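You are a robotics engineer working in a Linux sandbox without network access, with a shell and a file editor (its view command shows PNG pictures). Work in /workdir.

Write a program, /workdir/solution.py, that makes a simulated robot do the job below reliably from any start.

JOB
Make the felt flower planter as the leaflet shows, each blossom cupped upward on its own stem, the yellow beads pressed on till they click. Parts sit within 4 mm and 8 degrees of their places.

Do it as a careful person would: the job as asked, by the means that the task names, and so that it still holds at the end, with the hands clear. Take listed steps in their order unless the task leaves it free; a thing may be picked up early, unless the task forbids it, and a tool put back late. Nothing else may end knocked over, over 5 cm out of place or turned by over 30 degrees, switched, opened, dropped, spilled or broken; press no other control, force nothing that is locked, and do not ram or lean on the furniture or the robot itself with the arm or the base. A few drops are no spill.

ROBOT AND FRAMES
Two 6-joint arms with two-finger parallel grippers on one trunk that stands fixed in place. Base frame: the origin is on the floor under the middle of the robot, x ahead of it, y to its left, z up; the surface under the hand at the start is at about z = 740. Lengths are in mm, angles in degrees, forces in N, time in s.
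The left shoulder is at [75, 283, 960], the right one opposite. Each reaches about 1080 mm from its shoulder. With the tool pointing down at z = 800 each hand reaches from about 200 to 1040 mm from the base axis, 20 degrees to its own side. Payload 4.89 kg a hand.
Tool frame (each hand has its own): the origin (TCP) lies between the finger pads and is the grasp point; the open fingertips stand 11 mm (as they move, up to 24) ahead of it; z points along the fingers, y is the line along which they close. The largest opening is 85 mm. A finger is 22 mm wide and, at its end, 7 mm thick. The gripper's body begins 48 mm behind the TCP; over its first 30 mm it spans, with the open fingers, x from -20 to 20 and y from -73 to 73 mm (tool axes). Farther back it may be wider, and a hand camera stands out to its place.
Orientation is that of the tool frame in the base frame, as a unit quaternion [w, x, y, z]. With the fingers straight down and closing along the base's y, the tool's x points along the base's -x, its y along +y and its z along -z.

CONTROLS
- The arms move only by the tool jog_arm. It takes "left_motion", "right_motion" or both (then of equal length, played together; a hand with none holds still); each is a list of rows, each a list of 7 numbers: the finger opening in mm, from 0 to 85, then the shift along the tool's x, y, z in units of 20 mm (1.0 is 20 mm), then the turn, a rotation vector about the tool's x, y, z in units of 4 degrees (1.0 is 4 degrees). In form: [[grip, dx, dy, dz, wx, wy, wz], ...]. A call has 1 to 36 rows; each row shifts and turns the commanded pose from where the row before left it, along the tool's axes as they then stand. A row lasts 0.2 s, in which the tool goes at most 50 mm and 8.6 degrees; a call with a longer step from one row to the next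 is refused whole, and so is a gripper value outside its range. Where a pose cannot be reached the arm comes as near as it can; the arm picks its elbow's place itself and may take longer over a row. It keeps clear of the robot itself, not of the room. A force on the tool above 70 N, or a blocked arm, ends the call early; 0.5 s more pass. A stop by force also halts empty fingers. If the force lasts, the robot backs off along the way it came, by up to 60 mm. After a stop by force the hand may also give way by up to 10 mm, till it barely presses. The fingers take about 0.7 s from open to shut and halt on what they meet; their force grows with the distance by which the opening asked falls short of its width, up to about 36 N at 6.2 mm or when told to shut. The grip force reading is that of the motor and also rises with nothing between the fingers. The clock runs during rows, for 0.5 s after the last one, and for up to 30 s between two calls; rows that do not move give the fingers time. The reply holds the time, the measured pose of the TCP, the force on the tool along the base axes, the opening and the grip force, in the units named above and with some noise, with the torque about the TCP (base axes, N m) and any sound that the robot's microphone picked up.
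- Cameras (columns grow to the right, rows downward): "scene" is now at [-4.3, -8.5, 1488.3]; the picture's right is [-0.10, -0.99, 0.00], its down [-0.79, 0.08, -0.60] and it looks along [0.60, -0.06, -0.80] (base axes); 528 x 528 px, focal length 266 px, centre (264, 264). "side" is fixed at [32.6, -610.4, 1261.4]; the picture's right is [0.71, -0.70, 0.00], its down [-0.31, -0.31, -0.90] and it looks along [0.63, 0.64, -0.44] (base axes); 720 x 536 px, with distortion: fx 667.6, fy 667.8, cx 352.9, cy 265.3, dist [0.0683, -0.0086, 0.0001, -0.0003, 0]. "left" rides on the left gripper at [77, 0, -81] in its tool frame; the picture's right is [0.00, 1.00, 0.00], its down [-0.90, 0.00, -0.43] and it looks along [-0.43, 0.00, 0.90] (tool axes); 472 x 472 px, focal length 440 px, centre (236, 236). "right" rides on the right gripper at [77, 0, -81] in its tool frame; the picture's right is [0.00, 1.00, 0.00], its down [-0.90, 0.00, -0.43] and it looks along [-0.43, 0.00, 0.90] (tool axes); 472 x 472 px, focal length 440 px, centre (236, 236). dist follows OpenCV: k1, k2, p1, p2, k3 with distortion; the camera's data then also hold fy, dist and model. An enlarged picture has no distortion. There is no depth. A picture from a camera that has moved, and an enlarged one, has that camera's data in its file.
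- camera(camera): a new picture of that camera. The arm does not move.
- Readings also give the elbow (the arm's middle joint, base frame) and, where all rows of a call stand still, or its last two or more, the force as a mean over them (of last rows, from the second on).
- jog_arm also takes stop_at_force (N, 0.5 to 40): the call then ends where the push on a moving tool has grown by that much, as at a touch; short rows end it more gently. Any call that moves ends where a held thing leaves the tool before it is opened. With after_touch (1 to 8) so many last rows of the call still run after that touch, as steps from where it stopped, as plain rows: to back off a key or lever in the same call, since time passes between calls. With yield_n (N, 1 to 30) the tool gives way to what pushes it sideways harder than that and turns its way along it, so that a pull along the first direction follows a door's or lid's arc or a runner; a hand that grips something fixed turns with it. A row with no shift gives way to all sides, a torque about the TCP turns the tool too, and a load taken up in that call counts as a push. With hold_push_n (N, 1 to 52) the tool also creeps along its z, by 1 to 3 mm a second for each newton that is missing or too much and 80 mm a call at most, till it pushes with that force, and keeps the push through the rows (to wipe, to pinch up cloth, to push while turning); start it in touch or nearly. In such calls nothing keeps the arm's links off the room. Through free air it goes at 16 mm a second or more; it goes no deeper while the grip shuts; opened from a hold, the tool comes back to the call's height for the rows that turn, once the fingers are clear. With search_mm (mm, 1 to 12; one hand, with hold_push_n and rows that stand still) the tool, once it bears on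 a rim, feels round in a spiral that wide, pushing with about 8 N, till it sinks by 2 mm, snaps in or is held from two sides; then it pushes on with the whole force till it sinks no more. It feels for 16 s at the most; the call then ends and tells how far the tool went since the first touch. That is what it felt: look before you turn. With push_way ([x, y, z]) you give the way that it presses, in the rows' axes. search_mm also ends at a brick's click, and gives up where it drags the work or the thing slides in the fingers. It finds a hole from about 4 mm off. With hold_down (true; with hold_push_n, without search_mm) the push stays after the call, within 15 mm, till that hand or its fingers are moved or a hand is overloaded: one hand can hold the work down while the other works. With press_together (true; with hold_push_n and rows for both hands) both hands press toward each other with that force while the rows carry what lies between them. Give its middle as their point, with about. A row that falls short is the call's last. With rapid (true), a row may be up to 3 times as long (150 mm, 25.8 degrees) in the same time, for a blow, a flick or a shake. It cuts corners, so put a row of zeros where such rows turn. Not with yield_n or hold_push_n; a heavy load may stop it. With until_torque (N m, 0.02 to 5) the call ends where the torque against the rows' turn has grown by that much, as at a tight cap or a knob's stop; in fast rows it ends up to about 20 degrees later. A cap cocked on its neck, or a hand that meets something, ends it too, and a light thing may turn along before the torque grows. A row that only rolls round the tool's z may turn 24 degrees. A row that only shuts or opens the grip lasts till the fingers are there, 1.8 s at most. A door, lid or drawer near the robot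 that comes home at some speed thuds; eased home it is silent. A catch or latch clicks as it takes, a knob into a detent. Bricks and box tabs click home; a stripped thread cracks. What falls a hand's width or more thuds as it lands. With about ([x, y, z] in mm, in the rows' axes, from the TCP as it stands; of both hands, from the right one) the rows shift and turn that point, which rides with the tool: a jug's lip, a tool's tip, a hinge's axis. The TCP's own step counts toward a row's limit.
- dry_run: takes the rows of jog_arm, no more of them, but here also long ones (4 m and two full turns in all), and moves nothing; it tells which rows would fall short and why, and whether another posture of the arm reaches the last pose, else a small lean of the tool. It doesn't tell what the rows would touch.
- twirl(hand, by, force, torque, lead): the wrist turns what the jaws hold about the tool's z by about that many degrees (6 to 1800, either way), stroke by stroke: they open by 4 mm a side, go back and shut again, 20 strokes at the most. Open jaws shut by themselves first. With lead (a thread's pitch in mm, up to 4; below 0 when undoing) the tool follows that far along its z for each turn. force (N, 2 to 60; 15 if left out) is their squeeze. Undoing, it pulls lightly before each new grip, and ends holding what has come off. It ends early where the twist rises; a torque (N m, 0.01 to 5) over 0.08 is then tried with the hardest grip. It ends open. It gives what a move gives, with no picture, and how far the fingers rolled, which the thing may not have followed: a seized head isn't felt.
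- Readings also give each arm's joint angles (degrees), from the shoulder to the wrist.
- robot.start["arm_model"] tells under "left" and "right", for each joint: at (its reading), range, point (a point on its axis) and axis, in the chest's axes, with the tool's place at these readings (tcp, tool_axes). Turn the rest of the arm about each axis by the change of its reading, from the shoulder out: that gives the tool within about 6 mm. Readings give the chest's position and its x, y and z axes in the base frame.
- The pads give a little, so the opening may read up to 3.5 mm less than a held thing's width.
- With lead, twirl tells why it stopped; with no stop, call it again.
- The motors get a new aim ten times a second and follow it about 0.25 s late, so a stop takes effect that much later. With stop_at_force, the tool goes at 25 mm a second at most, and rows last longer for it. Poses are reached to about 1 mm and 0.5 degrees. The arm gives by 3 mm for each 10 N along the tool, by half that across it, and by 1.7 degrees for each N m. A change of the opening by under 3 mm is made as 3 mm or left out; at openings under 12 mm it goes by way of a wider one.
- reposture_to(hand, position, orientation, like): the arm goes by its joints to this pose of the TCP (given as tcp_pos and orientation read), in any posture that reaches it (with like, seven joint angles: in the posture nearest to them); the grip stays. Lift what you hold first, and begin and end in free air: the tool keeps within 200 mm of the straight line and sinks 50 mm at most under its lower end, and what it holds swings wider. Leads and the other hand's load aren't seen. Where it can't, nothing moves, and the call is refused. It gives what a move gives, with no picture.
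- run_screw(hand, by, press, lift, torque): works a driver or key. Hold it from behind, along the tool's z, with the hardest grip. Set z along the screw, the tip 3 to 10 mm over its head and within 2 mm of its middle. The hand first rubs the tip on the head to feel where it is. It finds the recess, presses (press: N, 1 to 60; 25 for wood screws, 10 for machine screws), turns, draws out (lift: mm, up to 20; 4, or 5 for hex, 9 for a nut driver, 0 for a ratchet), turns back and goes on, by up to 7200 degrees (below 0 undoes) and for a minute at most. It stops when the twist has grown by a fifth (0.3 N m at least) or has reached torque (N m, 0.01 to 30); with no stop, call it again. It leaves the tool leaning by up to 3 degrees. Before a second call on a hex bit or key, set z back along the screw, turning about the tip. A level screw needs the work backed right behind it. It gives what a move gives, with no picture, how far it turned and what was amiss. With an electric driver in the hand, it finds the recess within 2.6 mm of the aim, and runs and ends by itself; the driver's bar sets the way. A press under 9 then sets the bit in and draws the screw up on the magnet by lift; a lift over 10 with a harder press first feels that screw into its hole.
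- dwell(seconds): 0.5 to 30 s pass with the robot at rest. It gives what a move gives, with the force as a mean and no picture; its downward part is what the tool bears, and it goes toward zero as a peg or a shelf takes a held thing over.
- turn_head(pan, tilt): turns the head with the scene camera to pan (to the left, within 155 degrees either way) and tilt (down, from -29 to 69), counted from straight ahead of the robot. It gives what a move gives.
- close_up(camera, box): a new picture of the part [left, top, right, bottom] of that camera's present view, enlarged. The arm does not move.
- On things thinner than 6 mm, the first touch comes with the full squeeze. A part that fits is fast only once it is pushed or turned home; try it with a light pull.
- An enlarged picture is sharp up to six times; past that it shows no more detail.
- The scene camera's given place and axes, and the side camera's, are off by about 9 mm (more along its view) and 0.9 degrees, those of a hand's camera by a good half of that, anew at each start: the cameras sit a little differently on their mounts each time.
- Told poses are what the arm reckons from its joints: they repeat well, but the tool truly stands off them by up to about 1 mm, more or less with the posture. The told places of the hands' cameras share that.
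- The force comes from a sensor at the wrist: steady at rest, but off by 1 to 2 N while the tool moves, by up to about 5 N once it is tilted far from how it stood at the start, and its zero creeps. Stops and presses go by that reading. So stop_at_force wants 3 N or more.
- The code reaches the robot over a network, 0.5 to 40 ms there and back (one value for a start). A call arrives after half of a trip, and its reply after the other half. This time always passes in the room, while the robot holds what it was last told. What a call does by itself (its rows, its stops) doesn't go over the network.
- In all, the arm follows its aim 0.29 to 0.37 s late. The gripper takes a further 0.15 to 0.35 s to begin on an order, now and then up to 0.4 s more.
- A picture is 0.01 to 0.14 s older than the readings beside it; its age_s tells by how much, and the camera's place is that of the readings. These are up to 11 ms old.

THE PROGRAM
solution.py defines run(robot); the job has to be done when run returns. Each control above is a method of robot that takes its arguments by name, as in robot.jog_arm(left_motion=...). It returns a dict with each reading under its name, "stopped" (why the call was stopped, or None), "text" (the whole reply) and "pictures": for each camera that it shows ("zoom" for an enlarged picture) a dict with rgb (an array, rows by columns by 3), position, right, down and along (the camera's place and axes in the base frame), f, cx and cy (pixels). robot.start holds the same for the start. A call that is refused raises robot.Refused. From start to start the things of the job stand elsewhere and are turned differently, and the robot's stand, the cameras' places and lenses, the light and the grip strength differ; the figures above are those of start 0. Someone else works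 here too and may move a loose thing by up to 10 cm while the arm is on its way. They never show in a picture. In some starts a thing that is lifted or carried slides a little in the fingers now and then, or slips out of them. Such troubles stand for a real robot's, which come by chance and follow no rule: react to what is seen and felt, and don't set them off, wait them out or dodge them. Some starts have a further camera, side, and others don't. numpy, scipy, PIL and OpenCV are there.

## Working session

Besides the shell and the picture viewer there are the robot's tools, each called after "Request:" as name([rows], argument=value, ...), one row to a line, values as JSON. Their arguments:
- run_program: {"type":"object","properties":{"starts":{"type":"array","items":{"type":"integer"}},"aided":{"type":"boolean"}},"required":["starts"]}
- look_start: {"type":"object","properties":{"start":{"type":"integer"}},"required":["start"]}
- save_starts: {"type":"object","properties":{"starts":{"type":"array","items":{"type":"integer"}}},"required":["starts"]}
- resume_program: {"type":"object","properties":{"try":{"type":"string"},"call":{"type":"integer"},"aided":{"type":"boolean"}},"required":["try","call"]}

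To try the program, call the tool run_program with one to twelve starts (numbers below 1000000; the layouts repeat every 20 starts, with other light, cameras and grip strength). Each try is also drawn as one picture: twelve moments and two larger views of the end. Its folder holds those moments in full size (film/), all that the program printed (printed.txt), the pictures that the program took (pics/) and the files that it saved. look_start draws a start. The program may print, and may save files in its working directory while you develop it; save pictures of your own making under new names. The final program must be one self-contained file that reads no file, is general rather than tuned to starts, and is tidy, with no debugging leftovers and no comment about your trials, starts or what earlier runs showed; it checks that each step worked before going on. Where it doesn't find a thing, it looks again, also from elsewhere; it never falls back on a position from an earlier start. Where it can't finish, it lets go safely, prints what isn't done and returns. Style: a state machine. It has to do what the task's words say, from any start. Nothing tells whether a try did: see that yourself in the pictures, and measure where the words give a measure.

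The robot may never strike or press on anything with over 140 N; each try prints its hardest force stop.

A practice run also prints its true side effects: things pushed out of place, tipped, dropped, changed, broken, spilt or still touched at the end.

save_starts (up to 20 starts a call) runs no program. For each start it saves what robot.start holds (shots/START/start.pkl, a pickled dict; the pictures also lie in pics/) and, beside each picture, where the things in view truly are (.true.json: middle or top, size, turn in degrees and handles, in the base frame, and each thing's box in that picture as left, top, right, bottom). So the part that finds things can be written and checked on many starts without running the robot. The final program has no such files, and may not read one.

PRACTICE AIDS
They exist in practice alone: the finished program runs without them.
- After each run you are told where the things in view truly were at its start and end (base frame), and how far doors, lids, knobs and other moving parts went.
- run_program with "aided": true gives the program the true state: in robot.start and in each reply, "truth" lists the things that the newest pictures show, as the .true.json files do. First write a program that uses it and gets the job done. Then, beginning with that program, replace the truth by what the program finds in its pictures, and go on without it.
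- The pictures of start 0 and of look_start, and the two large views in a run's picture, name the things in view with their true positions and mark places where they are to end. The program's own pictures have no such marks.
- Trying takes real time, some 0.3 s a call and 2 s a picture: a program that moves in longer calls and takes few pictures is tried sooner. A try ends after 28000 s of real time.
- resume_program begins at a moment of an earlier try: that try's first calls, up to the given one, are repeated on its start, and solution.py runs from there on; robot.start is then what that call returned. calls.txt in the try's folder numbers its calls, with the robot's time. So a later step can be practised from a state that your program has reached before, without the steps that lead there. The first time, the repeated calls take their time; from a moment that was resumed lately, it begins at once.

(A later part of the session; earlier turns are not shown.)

```bash
cd /workdir; grep -n -v "^ *[0-9.]* *      [rl] " runs/022_start38/log.txt | sed -n 30,140p | cut -c1-220
```

```text
63:   83.7    plan leaf of flower 3: right home True width 4.0 cost 4.5 pick yaw -90 tilt 0 put yaw -90 tilt 0 lean 0->0 foot 188.0
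66:   91.9    fit 022_locate share 0.95 n 127 d [-0.3  -0.12  0.01] rot [-0.11 -0.11  0.19] at [ 738.81 -179.73  800.43]
67:   91.9 PICK leaf of flower 3 cpu 5
71:   98.1 AIM leaf of flower 3 cpu 5
73:  100.2    fit 023_aim share 0.86 n 71 d [ 0.29 -0.59  0.  ] rot [-0.1  -0.42 -0.34] at [ 581.26 -197.97  828.22]
74:  100.2    fit 024_aim share 0.77 n 60 d [-0.33  0.48 -0.01] rot [0. 0. 0.] at [ 581.9  -185.02  783.91]
75:  100.2 INSERT leaf of flower 3 cpu 6
81:  108.9 VERIFY leaf of flower 3 cpu 6
82:  108.9    fit 025_verify share 0.97 n 126 d [-0.03  0.35  0.02] rot [-0.3  -0.07 -0.5 ] at [ 582.14 -184.89  818.44]
83:  108.9 CHOOSE leaf of flower 3 cpu 6
84:  108.9 LOCATE leaf of flower 4 cpu 6
85:  108.9    plan leaf of flower 4: right home True width 4.0 cost 3.6 pick yaw -90 tilt 0 put yaw -90 tilt 0 lean 0->0 foot 188.0
87:  111.0    fit 027_locate share 0.98 n 127 d [-0.73  0.29 -0.01] rot [ 0.12  0.06 -0.21] at [ 738.83 -239.52  800.41]
88:  111.0 PICK leaf of flower 4 cpu 6
92:  117.2 AIM leaf of flower 4 cpu 6
94:  119.0    !!! Trouble('the right arm was stopped: stopped in row 7 (right hand): the held thing left the tool; the commanded pose is now the measured one')
95:  119.0 RECOVER leaf of flower 4 cpu 6
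99:  122.9 CHOOSE leaf of flower 4 cpu 6
100:  122.9 SEARCH leaf of flower 4 cpu 6
102:  126.5    examine leaf of flower 4 [ 665.36 -285.56  749.92] area 413
107:  139.6    loose 036 share 0.61 n 785
108:  139.6    -> True [ 663.73 -274.17  755.33] axis [-0.42 -0.91 -0.05]
109:  139.6 CHOOSE leaf of flower 4 cpu 8
111:  143.1 VERIFY leaf of flower 3 cpu 8
112:  143.1    fit 037_verify share 0.95 n 161 d [ 1.11  0.48 -1.84] rot [ 0.12 -0.28 -0.32] at [ 583.11 -185.12  816.58]
113:  143.1 CHOOSE leaf of flower 3 cpu 8
114:  143.1 LOCATE leaf of flower 4 cpu 8
115:  143.1    no plan for leaf of flower 4
116:  143.1 DRAG leaf of flower 4 cpu 10
125:  165.0 CHOOSE leaf of flower 4 cpu 10
126:  165.0 SEARCH leaf of flower 4 cpu 10
128:  170.1    examine leaf of flower 4 [ 663.52 -284.93  749.92] area 648
132:  179.5    loose 045 share 0.64 n 745
133:  179.5    -> True [ 664.23 -275.76  755.22] axis [-0.39 -0.92 -0.08]
134:  179.5 CHOOSE leaf of flower 4 cpu 12
135:  179.5 LOCATE leaf of flower 4 cpu 12
136:  179.5    no plan for leaf of flower 4
137:  179.5 DRAG leaf of flower 4 cpu 15
146:  205.3 CHOOSE leaf of flower 4 cpu 15
147:  205.3 SEARCH leaf of flower 4 cpu 15
149:  210.3    examine leaf of flower 4 [ 663.7  -284.78  749.92] area 658
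153:  219.7    loose 053 share 0.69 n 733
154:  219.7    -> True [ 663.86 -275.16  755.18] axis [-0.39 -0.92 -0.07]
155:  219.7 CHOOSE leaf of flower 4 cpu 17
156:  219.7 LOCATE leaf of flower 4 cpu 17
157:  219.7    no plan for leaf of flower 4
158:  219.7 DRAG leaf of flower 4 cpu 19
167:  240.9 CHOOSE leaf of flower 4 cpu 19
168:  240.9 SEARCH leaf of flower 4 cpu 19
170:  245.8    examine leaf of flower 4 [ 663.55 -285.15  749.92] area 652
174:  255.0    loose 061 share 0.87 n 739
175:  255.0    -> True [ 664.17 -275.81  755.43] axis [-0.38 -0.92 -0.09]
176:  255.0 CHOOSE leaf of flower 4 cpu 21
177:  255.0 LOCATE leaf of flower 4 cpu 21
178:  255.0    no plan for leaf of flower 4
179:  255.0 DRAG leaf of flower 4 cpu 24
188:  277.0 CHOOSE leaf of flower 4 cpu 24
189:  277.0 SEARCH leaf of flower 4 cpu 24
191:  282.1    examine leaf of flower 4 [ 663.86 -285.72  749.92] area 665
195:  291.5    loose 069 share 0.74 n 748
196:  291.5    -> True [ 664.59 -276.07  755.15] axis [-0.39 -0.92 -0.07]
197:  291.5 CHOOSE leaf of flower 4 cpu 26
198:  291.5 LOCATE leaf of flower 4 cpu 26
199:  291.5    no plan for leaf of flower 4
200:  291.5 DRAG leaf of flower 4 cpu 29
209:  313.8 CHOOSE leaf of flower 4 cpu 29
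210:  313.8 SEARCH leaf of flower 4 cpu 29
212:  318.7    examine leaf of flower 4 [ 664.05 -285.22  749.92] area 676
216:  327.9    loose 077 share 0.67 n 748
217:  327.9    -> True [ 664.55 -275.75  755.35] axis [-0.37 -0.92 -0.08]
218:  327.9 CHOOSE leaf of flower 4 cpu 31
219:  327.9 LOCATE leaf of flower 4 cpu 31
220:  327.9    no plan for leaf of flower 4
221:  327.9 DRAG leaf of flower 4 cpu 33
230:  349.2 CHOOSE leaf of flower 4 cpu 33
231:  349.2 SEARCH leaf of flower 4 cpu 33
233:  354.3    examine leaf of flower 4 [ 664.31 -284.95  749.92] area 677
237:  363.7    loose 085 share 0.79 n 748
238:  363.7    -> True [ 665.84 -275.38  755.59] axis [-0.37 -0.93 -0.09]
239:  363.7 CHOOSE leaf of flower 4 cpu 35
240:  363.7 LOCATE leaf of flower 4 cpu 35
241:  363.7    no plan for leaf of flower 4
242:  363.7 DRAG leaf of flower 4 cpu 37
251:  389.2 CHOOSE leaf of flower 4 cpu 38
252:  389.2 SEARCH leaf of flower 4 cpu 38
254:  394.3    examine leaf of flower 4 [ 664.83 -284.86  749.92] area 688
258:  403.7    loose 093 share 0.73 n 776
259:  403.7    -> True [ 665.63 -275.55  755.4 ] axis [-0.36 -0.93 -0.08]
260:  403.7 CHOOSE leaf of flower 4 cpu 39
261:  403.7 LOCATE leaf of flower 4 cpu 39
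262:  403.7    no plan for leaf of flower 4
263:  403.7 DRAG leaf of flower 4 cpu 42
272:  424.9 CHOOSE leaf of flower 4 cpu 42
273:  424.9 SEARCH leaf of flower 4 cpu 42
275:  429.9    examine leaf of flower 4 [ 665.38 -284.9   749.92] area 687
279:  439.4    loose 101 share 0.66 n 756
280:  439.4    -> True [ 665.77 -275.28  755.31] axis [-0.36 -0.93 -0.08]
281:  439.4 CHOOSE leaf of flower 4 cpu 43
282:  439.4 LOCATE leaf of flower 4 cpu 43
283:  439.4    no plan for leaf of flower 4
284:  439.4 DRAG leaf of flower 4 cpu 46
293:  464.5 CHOOSE leaf of flower 4 cpu 46
294:  464.5 SEARCH leaf of flower 4 cpu 46
296:  469.6    examine leaf of flower 4 [ 665.36 -284.88  749.92] area 689
300:  479.1    loose 109 share 0.79 n 763
301:  479.1    -> True [ 666.21 -275.57  755.36] axis [-0.35 -0.93 -0.08]
302:  479.1 CHOOSE leaf of flower 4 cpu 48
303:  479.1 LOCATE leaf of flower 4 cpu 48
304:  479.1    no plan for leaf of flower 4
305:  479.1 DRAG leaf of flower 4 cpu 50
314:  504.3 CHOOSE leaf of flower 4 cpu 50
```

```bash
cd /workdir; grep -n "left the tool" runs/022_start18/log.txt | cut -c1-100; n=$(grep -n "left the tool" runs/022_start18/log.txt | head -1 | cut -d: -f1); sed -n "$((n-14)),$((n+70))p" runs/022_start18/log.txt | cut -c1-230
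```

```text
341:  391.0       r 19  [ 640.7 -428.5  952.6] yaw 71.9 tilt 0.2 open 31.6 gf 3.5 F [0.9, -0.4, -0.1
342:  391.0    !!! Trouble('the right arm was stopped: stopped in row 5 (right hand): the held thing
  378.7       r 1  [ 625.3 -250.9  909. ] yaw 34.2 tilt 0.7 open 62.0 gf 0.0 F [0.7, -0.2, 0.7] 
  380.0       r 3  [ 625.4 -250.7  963.2] yaw 34.2 tilt 0.8 open 62.0 gf 0.1 F [0.6, -0.1, 0.1] 
  380.0 VERIFY large white blossom of flower 4 cpu 20
  380.0    fit 091_verify share 0.89 n 459 d [0.4  0.18 0.11] rot [ 0.03 -0.13  0.08] at [ 623.29 -254.81  893.18]
  380.0 CHOOSE large white blossom of flower 4 cpu 21
  380.0 LOCATE small white blossom of flower 1 cpu 21
  380.0    plan small white blossom of flower 1: right home True width 36.6 cost 3.4 pick yaw 72 tilt 0 put yaw 72 tilt 0 lean 0->0 foot 188.0
  383.3       r 11  [ 640.6 -428.3  841. ] yaw 71.9 tilt 0.3 open 48.8 gf 0.0 F [0.2, -0.1, 0.5] 
  383.3    fit 093_locate share 0.93 n 314 d [-0.14  0.04 -0.09] rot [ 0.08  0.01 -0.01] at [ 639.74 -427.94  764.64]
  383.3 PICK small white blossom of flower 1 cpu 21
  386.7       r 13 {'stop_at_force': 4.0} [ 640.9 -428.5  786.4] yaw 71.9 tilt 0.3 open 48.8 gf 0.1 F [0.2, -0.1, 0.7] 
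  388.2       r 1  [ 641.  -428.5  786.4] yaw 71.9 tilt 0.2 open 36.4 gf 23.4 F [0.9, -0.7, 0.3] 
  389.4       r 3  [ 640.9 -428.5  809. ] yaw 71.9 tilt 0.2 open 36.4 gf 23.9 F [0.9, -0.3, 0.3] 
  389.4 AIM small white blossom of flower 1 cpu 21
  391.0       r 19  [ 640.7 -428.5  952.6] yaw 71.9 tilt 0.2 open 31.6 gf 3.5 F [0.9, -0.4, -0.1] ['stopped in row 5 (right hand): the held thing left the tool; the commanded pose is now the measured one']
  391.0    !!! Trouble('the right arm was stopped: stopped in row 5 (right hand): the held thing left the tool; the commanded pose is now the measured one')
  391.0 RECOVER small white blossom of flower 1 cpu 21
  392.0       r 2  [ 640.4 -428.2  972.6] yaw 71.9 tilt 0.2 open 31.2 gf 3.8 F [0.7, -0.9, 0.0] 
  392.0 AIM small white blossom of flower 1 cpu 21
  395.8       r 15  [630.4 -24.9 925.5] yaw 71.9 tilt 0.2 open 31.2 gf 4.1 F [0.7, -0.3, 1.2] 
  395.8    fit 095_aim share 0.18 n 294 d [ 0.33 -1.16 -1.33] rot [ 0.48  0.79 -0.65] at [630.28 -25.13 905.13]
  395.8    fit 096_aim share 0.28 n 314 d [-2.18 -0.39  0.78] rot [ 0.04 -4.05 -2.76] at [630.46 -21.88 903.12]
  395.8    fit 097_aim share 0.21 n 289 d [ 1.08 -1.18 -1.37] rot [ 0.52  0.45 -1.72] at [629.96 -26.18 905.18]
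  395.8    fit 098_aim share 0.29 n 313 d [-2.25 -0.4   0.86] rot [-0.01  0.45 -2.9 ] at [630.49 -21.79 903.04]
  395.8    fit 099_aim share 0.26 n 295 d [-2.47 -0.14 -0.56] rot [-0.44 -8.11 -0.88] at [630.1  -22.21 904.38]
  395.8    fit 100_aim share 0.30 n 325 d [-1.74 -0.43 -1.32] rot [-0.01 -5.1  -2.61] at [630.58 -21.53 905.47]
  395.8    fit 101_aim share 0.20 n 269 d [-0.72 -0.51  0.24] rot [ 0.66 -0.44 -1.36] at [629.69 -24.94 903.66]
  395.8    fit 102_aim share 0.30 n 327 d [-1.96 -0.46 -0.86] rot [ 0.28  0.3  -2.49] at [630.74 -21.17 905.09]
  395.8    fit 103_aim share 0.23 n 270 d [-1.35 -0.36  0.7 ] rot [ 1.08  0.36 -0.96] at [629.59 -24.85 903.38]
  395.8    !!! Trouble('it is not where it was in the fingers')
  395.8 RECOVER small white blossom of flower 1 cpu 22
  397.6       r 2  [630.8 -24.8 945.4] yaw 71.9 tilt 0.2 open 31.2 gf 3.8 F [0.2, -1.1, 0.0] 
  397.6 AIM small white blossom of flower 1 cpu 22
  398.6       r 2  [630.5 -24.  928.4] yaw 71.9 tilt 0.2 open 31.2 gf 4.2 F [0.6, -0.5, 0.9] 
  398.6    fit 105_aim share 0.28 n 278 d [-2.75 -0.22  0.72] rot [ 0.71 -5.45 -2.65] at [630.51 -20.88 906.43]
  398.6    fit 106_aim share 0.29 n 281 d [-2.87 -0.15 -0.51] rot [-0.57 -1.62 -1.59] at [630.42 -20.63 907.69]
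  398.6    fit 107_aim share 0.24 n 276 d [-2.1  -0.07 -0.07] rot [ 0.81 -5.51 -1.27] at [630.09 -21.72 907.2 ]
  398.6    fit 108_aim share 0.24 n 297 d [ 0.82 -1.15 -1.3 ] rot [ 0.89 -0.63 -2.44] at [630.37 -24.25 908.5 ]
  398.6    fit 109_aim share 0.28 n 263 d [-2.77 -0.06 -0.5 ] rot [ 0.32 -1.45 -0.84] at [630.09 -21.6  907.68]
  398.6    fit 110_aim share 0.24 n 297 d [ 0.73 -1.17 -0.98] rot [ 1.19  4.16 -2.21] at [630.46 -24.1  908.19]
  398.6    fit 111_aim share 0.23 n 250 d [ 1.45 -0.82 -0.67] rot [ 0.87  1.28 -0.52] at [629.37 -26.36 907.97]
  398.6    fit 112_aim share 0.22 n 295 d [ 0.73 -1.27 -0.56] rot [ 1.32  9.57 -1.31] at [630.62 -23.97 907.8 ]
  398.6    fit 113_aim share 0.24 n 260 d [ 1.15 -0.62 -0.61] rot [0.74 0.93 1.12] at [629.1  -26.38 908.09]
  398.6    !!! Trouble('it is not where it was in the fingers')
  398.6 RECOVER small white blossom of flower 1 cpu 23
  400.3       r 2  [630.4 -24.  947.9] yaw 71.9 tilt 0.2 open 31.2 gf 3.7 F [0.5, -0.2, 0.1] 
  400.3 AIM small white blossom of flower 1 cpu 23
  401.4       r 2  [631.  -24.3 930.4] yaw 71.9 tilt 0.3 open 31.2 gf 4.1 F [0.8, -0.6, 0.9] 
  401.4    fit 115_aim share 0.19 n 274 d [-0.38 -0.93  0.02] rot [0.37 1.66 0.64] at [630.96 -24.   909.13]
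  401.4    fit 116_aim share 0.27 n 282 d [-2.13 -0.12 -0.3 ] rot [-0.04 -0.43 -0.71] at [630.84 -21.68 909.46]
  401.4    fit 117_aim share 0.23 n 262 d [ 0.89 -0.27 -1.92] rot [0.48 1.35 2.28] at [629.85 -25.25 911.08]
  401.4    fit 118_aim share 0.28 n 282 d [-2.38 -0.11  0.06] rot [ 0.02  3.34 -1.08] at [630.93 -21.37 909.11]
  401.4    fit 119_aim share 0.22 n 257 d [-1.84  0.01 -0.3 ] rot [ 0.06 -0.18  0.45] at [630.34 -22.8  909.5 ]
  401.4    fit 120_aim share 0.23 n 301 d [ 1.16 -1.28 -0.88] rot [ 0.69  1.34 -1.28] at [631.12 -24.65 910.14]
  401.4    fit 121_aim share 0.22 n 253 d [-1.32 -0.12  0.31] rot [ 1.02 -1.52  0.22] at [630.27 -23.63 908.93]
  401.4    fit 122_aim share 0.21 n 296 d [-0.19 -1.    0.71] rot [-0.15  4.02  1.43] at [631.39 -22.93 908.66]
  401.4    fit 123_aim share 0.23 n 260 d [ 1.56 -0.94 -0.14] rot [ 0.34  2.08 -0.3 ] at [629.91 -27.27 909.65]
  401.4    !!! Trouble('it is not where it was in the fingers')
  401.4 RECOVER small white blossom of flower 1 cpu 23
  403.1       r 2  [631.3 -24.3 950.2] yaw 71.9 tilt 0.3 open 31.2 gf 3.7 F [0.5, -0.4, 0.0] 
  403.1 AIM small white blossom of flower 1 cpu 23
  404.2       r 2  [630.9 -24.2 934.1] yaw 71.9 tilt 0.3 open 31.2 gf 3.9 F [0.6, -0.7, 1.1] 
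  404.2    fit 125_aim share 0.21 n 272 d [ 0.12 -1.06 -0.  ] rot [ 0.4   2.37 -0.44] at [630.85 -24.46 912.85]
  404.2    fit 126_aim share 0.28 n 277 d [-2.65 -0.23  0.72] rot [ 0.39 -1.36 -2.05] at [631.07 -21.08 912.15]
  404.2    fit 127_aim share 0.20 n 269 d [ 0.47 -0.93 -0.57] rot [ 0.55 -1.31 -0.21] at [630.6  -24.82 913.42]
  404.2    fit 128_aim share 0.23 n 286 d [-0.71 -0.93 -0.31] rot [ 0.41  0.98 -0.61] at [631.2  -22.95 913.2 ]
  404.2    fit 129_aim share 0.22 n 256 d [-1.06 -0.09 -0.24] rot [ 0.6  -0.21  0.64] at [630.16 -23.45 913.13]
  404.2    fit 130_aim share 0.24 n 304 d [ 2.07 -0.81 -1.07] rot [ 0.24 -4.03  0.26] at [630.43 -24.91 914.13]
  404.2    fit 131_aim share 0.22 n 252 d [ 0.09 -0.26 -1.49] rot [ 1.21 -4.09  1.33] at [629.95 -24.71 914.4 ]
  404.2    fit 132_aim share 0.24 n 307 d [ 1.87 -0.83 -0.41] rot [0.26 0.1  0.51] at [630.59 -24.51 913.57]
  404.2    fit 133_aim share 0.23 n 249 d [-3.23 -0.69 -0.42] rot [ 1.06 -1.81  2.06] at [631.17 -22.25 913.52]
  404.2    !!! Trouble('it is not where it was in the fingers')
  404.2 RECOVER small white blossom of flower 1 cpu 24
  406.0       r 2  [630.3 -24.3 953.9] yaw 71.9 tilt 0.3 open 31.2 gf 4.0 F [0.6, -0.5, 0.2] 
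  406.0 AIM small white blossom of flower 1 cpu 24
  407.0       r 2  [630.7 -24.1 936.9] yaw 72.4 tilt 0.3 open 31.2 gf 3.9 F [0.5, -0.2, 1.1] 
  407.0    fit 135_aim share 0.28 n 276 d [-2.77 -0.23  0.02] rot [-0.   -3.27 -1.82] at [630.59 -21.02 915.63]
  407.0    fit 136_aim share 0.28 n 280 d [-2.66 -0.34  1.1 ] rot [ 0.25 -2.93 -2.78] at [630.74 -20.91 914.58]
  407.0    fit 137_aim share 0.22 n 270 d [ 1.14 -0.94 -1.21] rot [ 0.16  0.45 -0.93] at [629.95 -25.48 916.89]
  407.0    fit 138_aim share 0.28 n 279 d [-3.01 -0.26  1.07] rot [ 0.02  2.57 -2.6 ] at [630.74 -20.57 914.62]
  407.0    fit 139_aim share 0.21 n 261 d [-1.41 -0.41  0.47] rot [ 0.39 -1.52 -1.67] at [630.17 -23.09 915.22]
  407.0    fit 140_aim share 0.21 n 297 d [ 0.94 -1.24 -1.04] rot [ 0.82  2.96 -1.16] at [630.65 -24.29 916.77]
  407.0    fit 141_aim share 0.21 n 263 d [-0.61 -0.54 -0.53] rot [ 0.45 -6.49 -1.55] at [630.05 -23.95 916.22]
  407.0    fit 142_aim share 0.25 n 302 d [ 2.59 -1.05 -0.79] rot [ 0.13 -1.47 -0.91] at [630.16 -25.09 916.79]
  407.0    fit 143_aim share 0.24 n 245 d [-2.64 -0.41 -1.18] rot [-0.56 -4.07 -1.93] at [630.31 -22.57 917.06]
```

```bash
cd /workdir; sed -n 113,160p runs/022_start38/log.txt | cut -c1-260; ls runs/022_start38 | head -80; ls runs/022_start38/film
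```

```text
  143.1 CHOOSE leaf of flower 3 cpu 8
  143.1 LOCATE leaf of flower 4 cpu 8
  143.1    no plan for leaf of flower 4
  143.1 DRAG leaf of flower 4 cpu 10
  147.5       r 1  [ 563.4 -185.3  911. ] yaw 0.1 tilt 4.9 open 0.0 gf 35.1 F [0.8, 0.3, -1.1] 
  152.5       r 21  [ 669.3 -261.6  862. ] yaw -150.1 tilt 0.2 open 0.0 gf 35.2 F [0.3, 0.3, -1.1] 
  156.2       r 15 {'stop_at_force': 4.0} [ 669.9 -261.6  791.5] yaw -150.0 tilt 0.2 open 0.0 gf 35.4 F [0.5, 0.3, -0.9] 
  158.4       r 9 {'stop_at_force': 4.0} [ 670.1 -260.9  784.2] yaw -150.1 tilt 0.2 open 0.0 gf 35.4 F [0.9, 0.4, -0.5] ["stopped in row 8 (right hand): the force on the tool changed by as much as was asked; the commanded pose now lies on the row's line, as fa
  159.3       r 1  [ 670.3 -261.8  783.6] yaw -150.0 tilt 0.2 open 0.0 gf 36.0 F [1.0, 1.6, 2.1] 
  161.8       r 9 {'stop_at_force': 12.0} [ 692.8 -271.7  782.8] yaw -150.1 tilt 0.2 open 0.0 gf 35.3 F [0.9, -0.4, -0.8] 
  163.3       r 4  [ 693.1 -271.5  790.7] yaw -150.0 tilt 0.2 open 0.0 gf 35.1 F [1.1, 0.2, -1.2] 
  165.0       r 5  [ 693.  -271.6  860.7] yaw -150.1 tilt 0.2 open 0.0 gf 35.7 F [0.3, 0.0, -0.6] 
  165.0 CHOOSE leaf of flower 4 cpu 10
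  165.0 SEARCH leaf of flower 4 cpu 10
  170.1       r 22  [ 623.3 -275.8 1029.8] yaw -0.0 tilt 10.1 open 84.8 gf 0.1 F [0.8, 0.5, -0.6] 
  170.1    examine leaf of flower 4 [ 663.52 -284.93  749.92] area 648
  173.3       r 12  [ 641.9 -258.3  942.7] yaw -74.9 tilt 0.1 open 84.8 gf 0.2 F [1.0, -0.3, -0.8] 
  176.3       r 11  [ 622.6 -284.3  895.1] yaw 0.0 tilt 5.0 open 84.8 gf 0.0 F [-0.3, 0.3, -1.2] 
  179.5       r 12  [ 654.3 -310.9  898.3] yaw 75.0 tilt 0.1 open 84.8 gf 0.2 F [0.5, -0.2, -1.1] 
  179.5    loose 045 share 0.64 n 745
  179.5    -> True [ 664.23 -275.76  755.22] axis [-0.39 -0.92 -0.08]
  179.5 CHOOSE leaf of flower 4 cpu 12
  179.5 LOCATE leaf of flower 4 cpu 12
  179.5    no plan for leaf of flower 4
  179.5 DRAG leaf of flower 4 cpu 15
  185.8       r 1  [ 654.3 -310.8  898.3] yaw 75.0 tilt 0.1 open 0.0 gf 35.0 F [0.6, -0.1, -1.2] 
  192.5       r 30  [ 669.4 -263.6  863.4] yaw -149.8 tilt 0.2 open 0.0 gf 34.6 F [0.9, -0.3, -0.8] 
  196.2       r 15 {'stop_at_force': 4.0} [ 669.7 -263.4  792.8] yaw -149.8 tilt 0.2 open 0.0 gf 35.5 F [0.8, 0.4, -0.5] 
  198.6       r 9 {'stop_at_force': 4.0} [ 669.4 -262.8  783.8] yaw -149.8 tilt 0.2 open 0.0 gf 35.4 F [1.4, 0.7, -0.1] ["stopped in row 9 (right hand): the force on the tool changed by as much as was asked; the commanded pose now lies on the row's line, as fa
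  199.7       r 1  [ 669.5 -262.5  782.9] yaw -149.8 tilt 0.1 open 0.0 gf 33.5 F [1.5, 1.2, 1.9] 
  202.2       r 9 {'stop_at_force': 12.0} [ 692.5 -273.2  782.3] yaw -149.8 tilt 0.2 open 0.0 gf 35.2 F [1.1, 0.3, -0.8] 
  203.7       r 4  [ 692.2 -273.3  789.7] yaw -149.8 tilt 0.2 open 0.0 gf 35.1 F [1.1, 0.5, -0.6] 
  205.3       r 5  [ 692.4 -273.3  859.6] yaw -149.8 tilt 0.3 open 0.0 gf 34.8 F [1.1, -0.2, -0.7] 
  205.3 CHOOSE leaf of flower 4 cpu 15
  205.3 SEARCH leaf of flower 4 cpu 15
  210.3       r 21  [ 623.2 -277.3 1029.5] yaw -0.2 tilt 9.9 open 85.1 gf 0.0 F [1.1, 0.4, -0.7] 
  210.3    examine leaf of flower 4 [ 663.7  -284.78  749.92] area 658
  213.4       r 12  [ 641.9 -310.   942.1] yaw 74.9 tilt 0.1 open 85.1 gf 0.0 F [0.5, 0.0, -0.5] 
  216.5       r 11  [ 621.5 -285.5  895. ] yaw -0.1 tilt 5.2 open 85.1 gf 0.1 F [0.0, -0.4, -1.0] 
  219.7       r 12  [ 653.8 -258.9  897.7] yaw -75.5 tilt 0.2 open 85.1 gf 0.0 F [0.4, 0.0, -1.0] 
  219.7    loose 053 share 0.69 n 733
  219.7    -> True [ 663.86 -275.16  755.18] axis [-0.39 -0.92 -0.07]
  219.7 CHOOSE leaf of flower 4 cpu 17
  219.7 LOCATE leaf of flower 4 cpu 17
  219.7    no plan for leaf of flower 4
  219.7 DRAG leaf of flower 4 cpu 19
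  225.6       r 1  [ 653.8 -258.9  897.8] yaw -75.3 tilt 0.3 open 0.0 gf 35.4 F [0.3, 0.0, -1.0] 
  228.5       r 11  [ 669.4 -262.1  861.8] yaw -149.8 tilt 0.4 open 0.0 gf 35.5 F [1.0, 0.2, -0.5] 
001_calibrate_view.pkl
001_calibrate_view.png
002_calibrate_view.pkl
002_calibrate_view.png
003_calibrate_view.pkl
003_calibrate_view.png
004_calibrate_view.pkl
004_calibrate_view.png
005_calibrate_view.pkl
005_calibrate_view.png
006_calibrate_view.pkl
006_calibrate_view.png
007_calibrate_view.pkl
007_calibrate_view.png
008_calibrate_view.pkl
008_calibrate_view.png
009_calibrate_view.pkl
009_calibrate_view.png
010_calibrate_view.pkl
010_calibrate_view.png
011_locate.job
012_locate.jpg
013_aim.jpg
014_aim.jpg
015_verify.jpg
016_locate.job
017_locate.jpg
018_aim.jpg
019_aim.jpg
020_verify.jpg
021_locate.job
022_locate.jpg
023_aim.jpg
024_aim.jpg
025_verify.jpg
026_locate.job
027_locate.jpg
028_recover.job
029_search.job
030_search_view.pkl
030_search_view.png
031_search_view.pkl
031_search_view.png
032_search_view.pkl
032_search_view.png
033_search_view.pkl
033_search_view.png
034_search_view.pkl
034_search_view.png
035_search_view.pkl
035_search_view.png
036_loose.jpg
037_verify.jpg
038_locate.job
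039_search.job
040_search_view.pkl
040_search_view.png
041_search_view.pkl
041_search_view.png
042_search_view.pkl
042_search_view.png
043_search_view.pkl
043_search_view.png
044_search_view.pkl
044_search_view.png
045_loose.jpg
046_locate.job
047_search.job
048_search_view.pkl
048_search_view.png
049_search_view.pkl
049_search_view.png
050_search_view.pkl
050_search_view.png
051_search_view.pkl
051_search_view.png
052_search_view.pkl
052_search_view.png
053_loose.jpg
054_locate.job
00_0s.png
01_36s.png
02_82s.png
03_121s.png
04_176s.png
05_252s.png
06_401s.png
07_565s.png
08_700s.png
09_821s.png
10_1011s.png
11_1127s.png
```

View /workdir/runs/022_start38/036_loose.jpg

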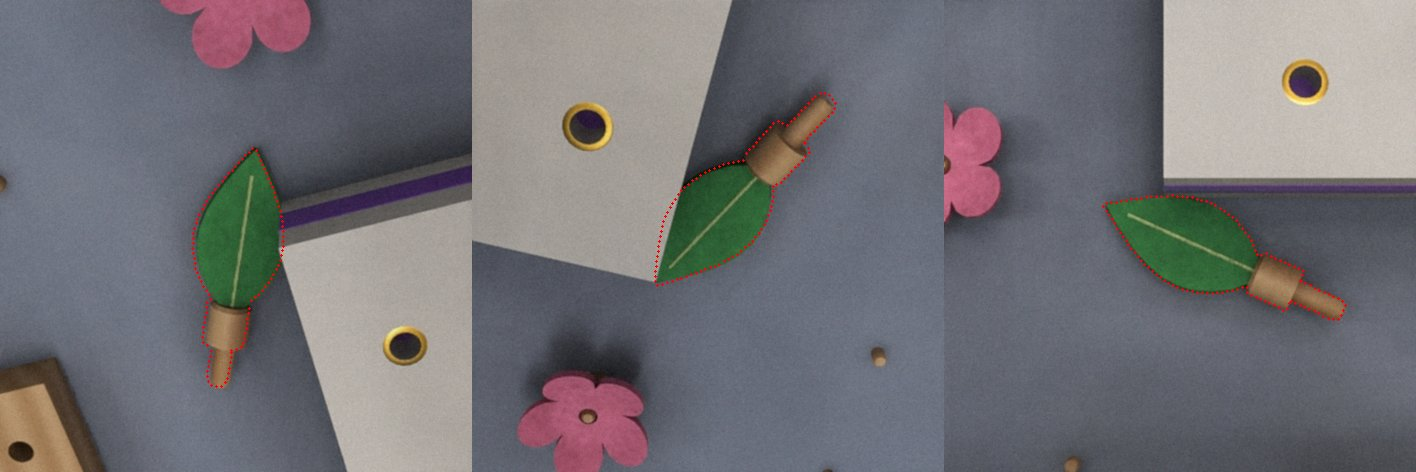

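```bash
cd /workdir; cat dev/mc.py; cat dev/s37.py; cat dev/kin.py; cat dev/sub.py
```

```text
# which landing spots have a plan
from kin import *
import base
rng=np.random.default_rng(int(sys.argv[1])); kinds=sys.argv[3:]
for n in range(int(sys.argv[2])):
    i=int(rng.integers(20)); j=Dry(i); j.verbose=None
    k=int(rng.choice([k for k,p in enumerate(j.parts) if p.kind in kinds])); p=j.parts[k]
    for q in j.parts[16:]: q.frame=j.true[q]
    for q in j.parts[:k]: q.frame=j.home(q); q.rests='fitted'; q.done=True
    a,b=p.middle(),place(j.home(p)); room=j.room(p)
    while True:
        xy=a+(b-a)*rng.uniform()+rng.normal(0,22,3)
        slope={'leaf':95,'stem':rng.choice([88]),'bead':rng.choice([0,90])}.get(p.kind,rng.choice([0,0,180]))
        fr=p.posed(xy,rng.uniform(0,360),slope)@turn(Z*rng.uniform(0,72)*p.blossom)
        l=carry(inverse(j.kit)@fr,p.shape.points)
        over=np.all((l[:,None,:2]>FIXTURES[:,0,:2])&(l[:,None,:2]<FIXTURES[:,1,:2]),axis=2).argmax(1)
        if len(set(over))>1: continue
        fr=raised(fr,FIXTURES[over[0],1,2]-l[:,2].min())
        if room.tree.query(carry(fr,p.shape.points))[0].min()>3: break
    p.frame=fr; p.rests='loose'; j.part=p; t=time.process_time()
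    try:
        q,pl=j.way_to(p); res=('home' if pl.move.home else 'aside')+('' if q is p else f' NEIGHBOUR {q}')+f' tilt {180-lean(pl.pick):.0f} cost {pl.cost:.0f}'
    except Trouble: res='NONE'
    print(i,k,p.kind,slope,(p.middle()-place(j.kit)).round(0),res,f'cpu {time.process_time()-t:.0f}',flush=True)
import sys; sys.path.insert(0,'/workdir/dev')
from kin import *
j=load_job('/workdir/runs/021_start38/066_locate.job'); p=j.part
t=time.process_time(); j.leaflet_foot=197
r=j.room(p); print(r.beside(p.points()), clearing_strokes(p,r))
w=plan_drag(j.arms,p,r); print(w[0].name, place(inverse(j.kit)@w[1]), yaw_of(w[1]), w[2], time.process_time()-t)
for k in (1,2,3):
    p.frame=pose(w[2]*0.62)@p.frame; print(k, j.make_plan(p) is not None)
# kinematic dry run of the job with perfect vision
from base import *
class Fake:
    class Refused(Exception): pass
    def __init__(s,i):
        s.start=pickle.load(open(f'/workdir/shots/{i%20}/start.pkl','rb')); s.r={k:v for k,v in s.start.items() if k not in('pictures',)}
        s.t=0; s.job=None; s.r['text']=''; s.r['stopped']=None
        s.T={n:pose(s.r[n+'_tcp_pos'],Rotation.from_quat(np.roll(s.r[n+'_orientation'],-1)).as_matrix()) for n in('left','right')}
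    def jog_arm(s,**k):
        n='left' if 'left_motion' in k else 'right'; rows=k[n+'_motion']; assert len(rows)<=36
        for r in rows:
            assert length(r[1:4])*20<=50 and length(r[4:7])*4<=8.6,r
            s.T[n]=s.T[n]@pose(np.array(r[1:4])*20)@turn(np.array(r[4:7])*4)
        s.t+=.2*len(rows)+.5
        r=dict(s.r); r[n+'_tcp_pos']=place(s.T[n]); r[n+'_orientation']=np.roll(Rotation.from_matrix(s.T[n][:3,:3]).as_quat(),1)
        g=rows[-1][0]; j=s.job
        if j.plan and j.plan.arm.name==n and abs(g-max(j.plan.move.width-SQUEEZE[j.part.kind],0))<1e-6: g=j.plan.move.width-0.3
        r[n+'_opening']=g; r['text']='heard: snap' if 'hold_push_n' in k else ''; s.r=r
        return r
class Dry(Job):
    def __init__(s,i,true=None):
        super().__init__(Fake(i)); s.robot.job=s; s.kit=pose(truth(i%20)); s.true={}
        for a in s.arms: a.move(a.parking); a.calibrated=True; a.look=lambda *a,**k:None
        H={'leaf':[0,1,2,3],'stem':[0,3,1,2],'large':[2,3,0,1],'small':[1,0,2,3]}
        for kind,spots in HOLDERS.items():
            for p,k in zip([p for p in s.parts if p.kind==kind],H[kind]): p.frame=s.kit@pose(spots[k]); p.rests='holder'
        t=json.load(open(f'/workdir/shots/{i%20}/pics/000_scene.true.json')); t=[x for x in t.values() if isinstance(x,list)][0]
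        for kind in('stem','large','small'):
            for p in sorted((p for p in s.parts if p.kind==kind),key=lambda p:p.column):
                nm=f'{p.sort} stem' if kind=='stem' else f'{kind} {p.sort} blossom'
                c=sorted((e for e in t if e['name']==nm),key=lambda e:-e['centre'][1])
                if not c: print('no truth',nm); continue
                t.remove(c[0]); l=carry(inverse(s.kit),c[0]['centre'])
                p.frame=s.kit@pose(min(HOLDERS[kind],key=lambda h:length((l-h)[:2])))
        for p,sp in zip(s.parts[16:],BEAD_PEGS): s.true[p]=s.kit@pose(sp)
        s.true.update(true(s) if true else {})
        s.verbose=False
    def find_kit(s): return State.CHOOSE
    def measure(s,part,prior,*a,**k): return Fit(prior,1,1,100)
    def measure_hold(s,*a): pass
    def measure_mouth(s,view,entry): return place(entry)
    def let_go(s):
        p=s.arm.load; super().let_go(); s.true[p]=p.frame
    def search(s):
        for p in s.parts:
            if p.frame is None and (p is s.part or p.kind=='bead'==s.part.kind): p.frame=s.true[p]; s.found(p)
        return State.CHOOSE
    def make_plan(s,part):
        t=time.process_time(); p=super().make_plan(part); dt=time.process_time()-t
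        if p is None: return p
        if s.verbose is None: return p
        if s.verbose or dt>8 or lean(p.pick)<178 or not p.move.home or s.leaflet_foot!=LEAFLET_FEET[0]: print(f'   {part}: {p.arm.name} cpu {dt:.1f} tilt {180-lean(p.pick):.0f} yaw {yaw_of(p.pick):.0f} put {yaw_of(p.goal@inverse(p.move.hold)):.0f} home {p.move.home} foot {s.leaflet_foot}')
        return p
def load_job(f):
    import re
    d=pickle.load(open(f,'rb')); j=Dry(int(re.search(r'start(\d+)',f).group(1))); j.kit=d['kit']; P=j.parts
    for p,(fr,rests,ls,done,cl) in zip(P,d['parts']):
        p.frame,p.rests,p.last_seen,p.done,p.clicked=fr,rests,ls,done,cl
        if fr is not None: j.true[p]=fr
    j.part=None if d['part'] is None else P[d['part']]
    j.tries=Counter({(None if k is None else P[k]):v for k,v in d['tries'].items()})
    j.arms.sort(key=lambda a:[x['name'] for x in d['arms']].index(a.name))
    for a,x in zip(j.arms,d['arms']):
        a.mount,a.grip,a.cast,a.hold,a.width=x['mount'],x['grip'],x['cast'],x['hold'],x['width']; a.load=None if x['load'] is None else P[x['load']]
        a.move(x['aim'])
    j.verbose=True
    return j
if __name__=='__main__':
    TRIES=2
    import base; base.TRIES=2
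    for i in map(int,sys.argv[1:]):
        t=time.process_time(); j=Dry(i); print('start',i,place(j.kit)); j.run(); print('   time',round(j.robot.t),'cpu',round(time.process_time()-t),flush=True)
def sub(f,a,b,n=1):
    f='/workdir/src/'+[x for x in __import__('os').listdir('/workdir/src') if x.startswith(f)][0]
    s=open(f).read(); assert s.count(a)==n,(f,a,s.count(a)); open(f,'w').write(s.replace(a,b))
```

```bash
cd /workdir; cat src/d_finding.py
```

```text
# ---------------------------------------------------------------------------------------------
# Finding the kit and calibrating a hand camera on the planter's holes
# ---------------------------------------------------------------------------------------------

def match_kit(view, around, span, cell):
    """The kit's pose that best explains the green and bright colours in the head's picture."""
    xs, ys = (np.arange(-half, half, cell) for half in np.add(span, 420))
    vivid = np.maximum.reduce([view.mask(colour) for colour in ('pink', 'purple', 'blue')])
    clues = ((vivid, STAND_TOP + 7, 9, HOLDERS['large'] + HOLDERS['small']),
             (view.mask('green'), 18, 4, HOLDERS['leaf'] + HOLDERS['stem']),
             (view.mask('purple'), -17, 3, [(-42.5, y, 0) for y in (-125, -70, 70, 125)]))
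    maps = []
    for mask, z, blur, spots in clues:
        grid = np.stack(np.broadcast_arrays(xs[:, None], ys[None], z), axis=-1) + around
        level = view.sample(view.project(grid), mask)
        peaks = cv2.GaussianBlur(level, (0, 0), blur / cell) - cv2.GaussianBlur(level, (0, 0), 4 * blur / cell)
        maps.append((peaks, np.array(spots, float)))
    edge, size = int(420 / cell), (2 * np.array(span) / cell).astype(int)
    best = (-np.inf, None)
    for yaw in np.arange(-45, 45.1, cell / 4):
        total = np.zeros(size, np.float32)
        for peaks, spots in maps:
            for i, j in np.round(carry(turn(Z * yaw), spots)[:, :2] / cell).astype(int) + edge:
                total += peaks[i:i + size[0], j:j + size[1]]
        i, j = np.unravel_index(total.argmax(), size)
        best = max(best, (total[i, j], pose(around + (xs[i + edge], ys[j + edge], 0)) @ turn(Z * yaw)),
                   key=lambda pair: pair[0])
    return best[1] if best[0] > 2.0 else None


def sort_holders(view, kit, parts):
    """Gives each part the holder on which the head's picture shows its colour or length."""
    masks = {colour: view.mask(colour) for colour in BLOSSOM_COLOURS + ('green',)}

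    def amount(colour, points):
        return view.lookup(masks[colour], view.project(carry(kit, points))).mean()

    def evidence(part, spot):
        if part.blossom:
            return amount(part.sort, ring(PETALS[part.kind][0] * 0.8, 5) + spot)
        if part.sort == 'long':
            head = np.outer(np.arange(112, 125), Z) + spot
            return max(amount('green', head + Y * aside) for aside in range(-8, 9, 2))
        return 0.0

    for kind, spots in HOLDERS.items():
        group = [part for part in parts if part.kind == kind]
        costs = [[1e-7 * (spot[1] - COLUMNS[part.column]) ** 2 - evidence(part, spot) for spot in spots]
                 for part in group]
        for row, column in zip(*linear_sum_assignment(costs)):
            group[row].frame, group[row].rests = kit @ pose(spots[column]), 'holder'


def dark_spots(view, z):
    """Where round, dark spots the size of an eyelet lie on a bright level at this height."""
    blue = view.rgb[..., 2]
    ground = cv2.morphologyEx(blue, cv2.MORPH_CLOSE, np.ones((45, 45), np.uint8))
    count, labels = cv2.connectedComponents((blue < 0.7 * ground).astype(np.uint8))
    spots = []
    for label in np.flatnonzero(np.bincount(labels.ravel(), minlength=count)[1:] > 30) + 1:
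        points = view.on_level(np.argwhere(labels == label)[:, ::-1], z)
        low, high = np.sqrt(np.linalg.eigvalsh(np.cov(points[:, :2].T)).clip(0))
        if 1.7 < low and high < min(4.2, 1.35 * low):
            spots.append(points.mean(0))
    return np.array(spots).reshape(-1, 3)


def match_holes(view, kit, reach):
    """The kit's pose shifted and turned onto the holes in the picture, or None."""
    spots, holes = dark_spots(view, kit[2, 3]), carry(kit, HOLES)
    best = (2.0, None, None)
    for spot, hole in itertools.product(spots, holes):
        if length(spot - hole) < reach:
            gaps = np.linalg.norm(holes[:, None] + spot - hole - spots, axis=2)
            near = gaps.min(1) < 12
            worth = near.sum() - 0.01 * length(spot - hole)
            best = max(best, (worth, holes[near], spots[gaps.argmin(1)[near]]), key=lambda entry: entry[0])
    _, holes, spots = best
    if holes is None:
        return None
    a, b = holes - holes.mean(0), spots - spots.mean(0)
    yaw = np.degrees(np.arctan2(np.cross(a, b)[:, 2].sum(), (a * b).sum()))
    return pose(spots.mean(0)) @ turn(Z * yaw) @ pose(-holes.mean(0)) @ kit


def eyelet_pixels(view, kit, numbers):
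    """Those of the holes that show well, each as its number and the pixel of its middle."""
    fits = [fit_shape([(view, [])], eyelet_shape(number), kit @ pose(HOLES[number]), (4, 4, 12, 0, 0, 0), reach=5)
            for number in numbers]
    return [(number, view.project(place(fit.frame))) for number, fit in zip(numbers, fits) if fit.good]


def solve_mount(shots, mount, kit):
    """The camera's pose on the tool and the kit's pose from (tool pose, view, eyelets) shots."""
    def unpack(x):
        return mount @ pose(x[:3]) @ turn(x[3:6]), pose(x[6:9]) @ kit @ turn(Z * x[9])

    def misses(x):
        camera, planter = unpack(x)
        errors = [x[:6] / (60, 60, 60, 6, 6, 6)]
        for tool, view, eyelets in shots:
            for number, pixel in eyelets:
                local = carry(inverse(tool @ camera) @ planter, HOLES[number])
                errors.append(local[:2] - (pixel - view.centre) / view.focal * local[2])
        return np.concatenate(errors)

    result = least_squares(misses, least_squares(misses, np.zeros(10)).x, loss='soft_l1', f_scale=0.25)
    return (*unpack(result.x), float(np.sqrt(np.mean(result.fun[6:] ** 2))))


# ---------------------------------------------------------------------------------------------
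# Finding loose parts
# ---------------------------------------------------------------------------------------------

# The slopes that a bead comes to rest at, the step of the turns tried and how far the slope may be off.
BEAD_ATTITUDES = ((0, 360, 0), (90, 20, 0), (145, 30, 8), (172, 120, 8), (118, 30, 8), (55, 30, 12), (25, 60, 12))


def on_support(view, kit, pixel):
    """The spot on the table or a fixture that the pixel shows."""
    for low, high in FIXTURES:
        point = view.on_level(pixel, kit[2, 3] + high[2])
        local = carry(inverse(kit), point)[:2]
        if np.all((local > low[:2]) & (local < high[:2])):
            break
    return point


def heights(kit, points):
    """How high each point is over the table or the fixture beneath it."""
    local = carry(inverse(kit), points)
    over = (local[:, None, :2] > FIXTURES[:, 0, :2] + 1) & (local[:, None, :2] < FIXTURES[:, 1, :2] - 1)
    return local[:, 2] - FIXTURES[over.all(2).argmax(1), 1, 2]


def in_hole(kit, frame):
    """Whether a part stands with its foot sunk in the planter or a rack."""
    return lean(frame) < 12 and -24 < heights(kit, [place(frame)])[0] < -9


def settled(kit, part, frame):
    """The frame moved up or down till the part rests on what is under it, if it nearly does."""
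    gap = heights(kit, carry(frame, part.shape.points)).min()
    return shift(z=-gap) @ frame if abs(gap) < 3.5 else frame


def disc(size):
    return cv2.getStructuringElement(cv2.MORPH_ELLIPSE, (int(size) | 1,) * 2)


def among_curves(view, scale, ignored):
    """Marks what lies among curved edges, which is all that shows of white felt on the planter or the table."""
    down, right = np.gradient(cv2.GaussianBlur(np.sqrt(view.rgb.mean(2) + 10), (0, 0), max(0.35 * scale, 0.6)))
    slope, doubled = np.hypot(down, right) * scale, 2 * np.arctan2(down, right)
    edges = (slope - cv2.blur(slope, (int(6 * scale) + 1,) * 2) > max(0.025, 2.5 * np.median(slope))) & ~ignored
    total, cos, sin = (cv2.GaussianBlur(np.float32(edges * factor), (0, 0), 6 * scale)
                       for factor in (1, np.cos(doubled), np.sin(doubled)))
    curved = np.uint8(edges & (np.hypot(cos, sin) < 0.8 * total))
    return cv2.morphologyEx(curved, cv2.MORPH_CLOSE, disc(24 * scale)) > 0


class Sighting:
    """A patch in a view, with the ray through its middle and the spot where that ray ends."""

    def __init__(self, view, kit, patch):
        self.view, self.patch = view, patch
        self.spot = on_support(view, kit, np.argwhere(patch).mean(0)[::-1])
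        self.ray = unit(self.spot - place(view.frame))
        self.area = patch.sum() * (view.depth(self.spot) / view.focal) ** 2
        self.hiders = []

    def over_spot(self, heights):
        return self.spot + np.outer(heights, self.ray / self.ray[2])

    def misses(self, point):
        return length(np.cross(point - self.spot, self.ray))


def sightings_in(view, kit, part, others, hand):
    """The patches of the part's colour and size that neither the other parts nor the hand account for."""
    scale = view.focal / view.depth(view.on_level(view.centre, kit[2, 3]))
    white = part.colour == 'white'
    known = hand + [piece for other in others if white or other.colour == part.colour for piece in other.pieces()]
    if white or part.kind == 'bead':
        known += [carry(kit, points) for points in [corners(*LABEL)] + [ring(6) + hole for hole in HOLES]]
    ignored = cv2.dilate(view.cover(known), disc(4 * scale)) > 0
    mask = (view.mask(part.colour) > 0.4) & ~ignored & (among_curves(view, scale, ignored) if white else True)
    mask = cv2.morphologyEx(np.uint8(mask), cv2.MORPH_OPEN, disc((9 if white else 5 if part.blossom else 2) * scale))
    count, labels = cv2.connectedComponents(cv2.dilate(mask, disc(14 * scale)) if part.colour == 'green' else mask)
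    found = [Sighting(view, kit, (labels == label) & (mask > 0)) for label in range(1, count)]
    return [each for each in found
            if 0.15 < each.area / FACE_AREAS[part.kind] < 5 and carry(inverse(kit), each.spot)[0] < 245]


def crossing(*sightings):
    """The point nearest to the sightings' rays."""
    planes = [np.eye(3) - np.outer(each.ray, each.ray) + 1e-5 * np.eye(3) for each in sightings]
    return np.linalg.solve(sum(planes), sum(plane @ each.spot for plane, each in zip(planes, sightings)))


def match_patches(sightings, part):
    """The poses in which the part covers its patches best, found by random steps that get shorter."""
    pieces = [piece for piece, colour in zip(part.shape.pieces, part.shape.colours) if colour != 'wood']
    pivot = part.shape.middle if part.kind != 'leaf' else pieces[0].mean(0)
    coarse = [(each.view.thinned(4), each.patch[::4, ::4], each.hiders) for each in sightings]
    coarse = [(view, patch, ~patch & (view.cover(hiders) == 0)) for view, patch, hiders in coarse]

    def overlap(frame):
        placed = [carry(frame, piece - pivot) for piece in pieces]
        covers = ((view.cover(placed) > 0, patch, ground) for view, patch, ground in coarse)
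        return sum((cover & patch).sum() / (patch.sum() + (cover & ground).sum() + 1) for cover, patch, ground in covers)

    def climb(frame):
        best = overlap(frame)
        for size in np.geomspace(4, 0.6, 160):
            trial = pose(RANDOM.normal(0, size, 3)) @ frame @ turn(RANDOM.normal(0, size * 150 / part.shape.size, 3))
            best, frame = max((best, frame), (overlap(trial), trial), key=lambda pair: pair[0])
        return frame

    starts = [pose(crossing(*sightings), axes) for axes in Rotation.from_quat(RANDOM.normal(size=(900, 4))).as_matrix()]
    found = sorted(map(climb, sorted(starts, key=overlap)[-7:]), key=overlap)[-3:]
    return [frame @ turn(X * flip) @ pose(-pivot) for frame in found for flip in (0, 180)]


def fit_loose(sightings, part):
    """Fits a leaf, a stem or a blossom that may lie any way round."""
    sights, spread = [(each.view, each.hiders) for each in sightings], (3, 3, 3, 8, 8, 8)
    priors = match_patches(sightings, part)
    if part.colour == 'white':
        priors += [part.posed(crossing(*sightings), yaw, slope) for slope in (0, 180) for yaw in range(0, 72, 18)]
    best = max((fit_shape(sights, part.shape, prior, spread, reach=5) for prior in priors), key=lambda fit: fit.share)
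    return fit_shape(sights, part.shape, best.frame, spread, reach=2)


def fit_bead(sighting, kit, bead, middle):
    """Fits a bead that stands upright, lies on its side or rests on its dome."""
    sights, best = [(sighting.view, sighting.hiders)], Fit(None)
    over_supports = np.unique(heights(kit, middle + ring(6)).round(1))
    for slope, step, tilt in BEAD_ATTITUDES:
        gaps = over_supports + carry(bead.posed((0, 0, 0), 0, slope), bead.shape.points)[:, 2].min()
        spots = [middle - gap * sighting.ray / sighting.ray[2] for gap in gaps if abs(gap) < 6.5] or [middle]
        fits = [fit_shape(sights, bead.shape, bead.posed(at, yaw, slope), (3, 3, 0.1, tilt, tilt, 10), reach=3)
                for at in spots for yaw in range(0, 360, step)]
        fits = [fit for fit in fits if not slope or lean(fit.frame) > 14]
        best = max([best] + fits, key=lambda fit: fit.contrast)
        if best.contrast > 0.75:
            break
    return best


def hole_down(view, frame):
    """The bead's frame with its foot at the end with the dark hole, or None if neither end shows well."""
    facing = unit(place(view.frame) - carry(frame, Z * BEAD_HEIGHT / 2)) @ frame[:3, 2]
    if abs(facing) < 0.45:
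        return None
    end = BEAD_HEIGHT * (facing > 0)
    middle, rim = (np.median(view.lookup(view.rgb[..., 1], view.project(carry(frame, ring(radius, end)))))
                   for radius in (1.5, 4.5))
    return frame @ shift(z=BEAD_HEIGHT) @ turn(Y * 180) if (middle < 0.8 * rim) == (facing > 0) else frame
```

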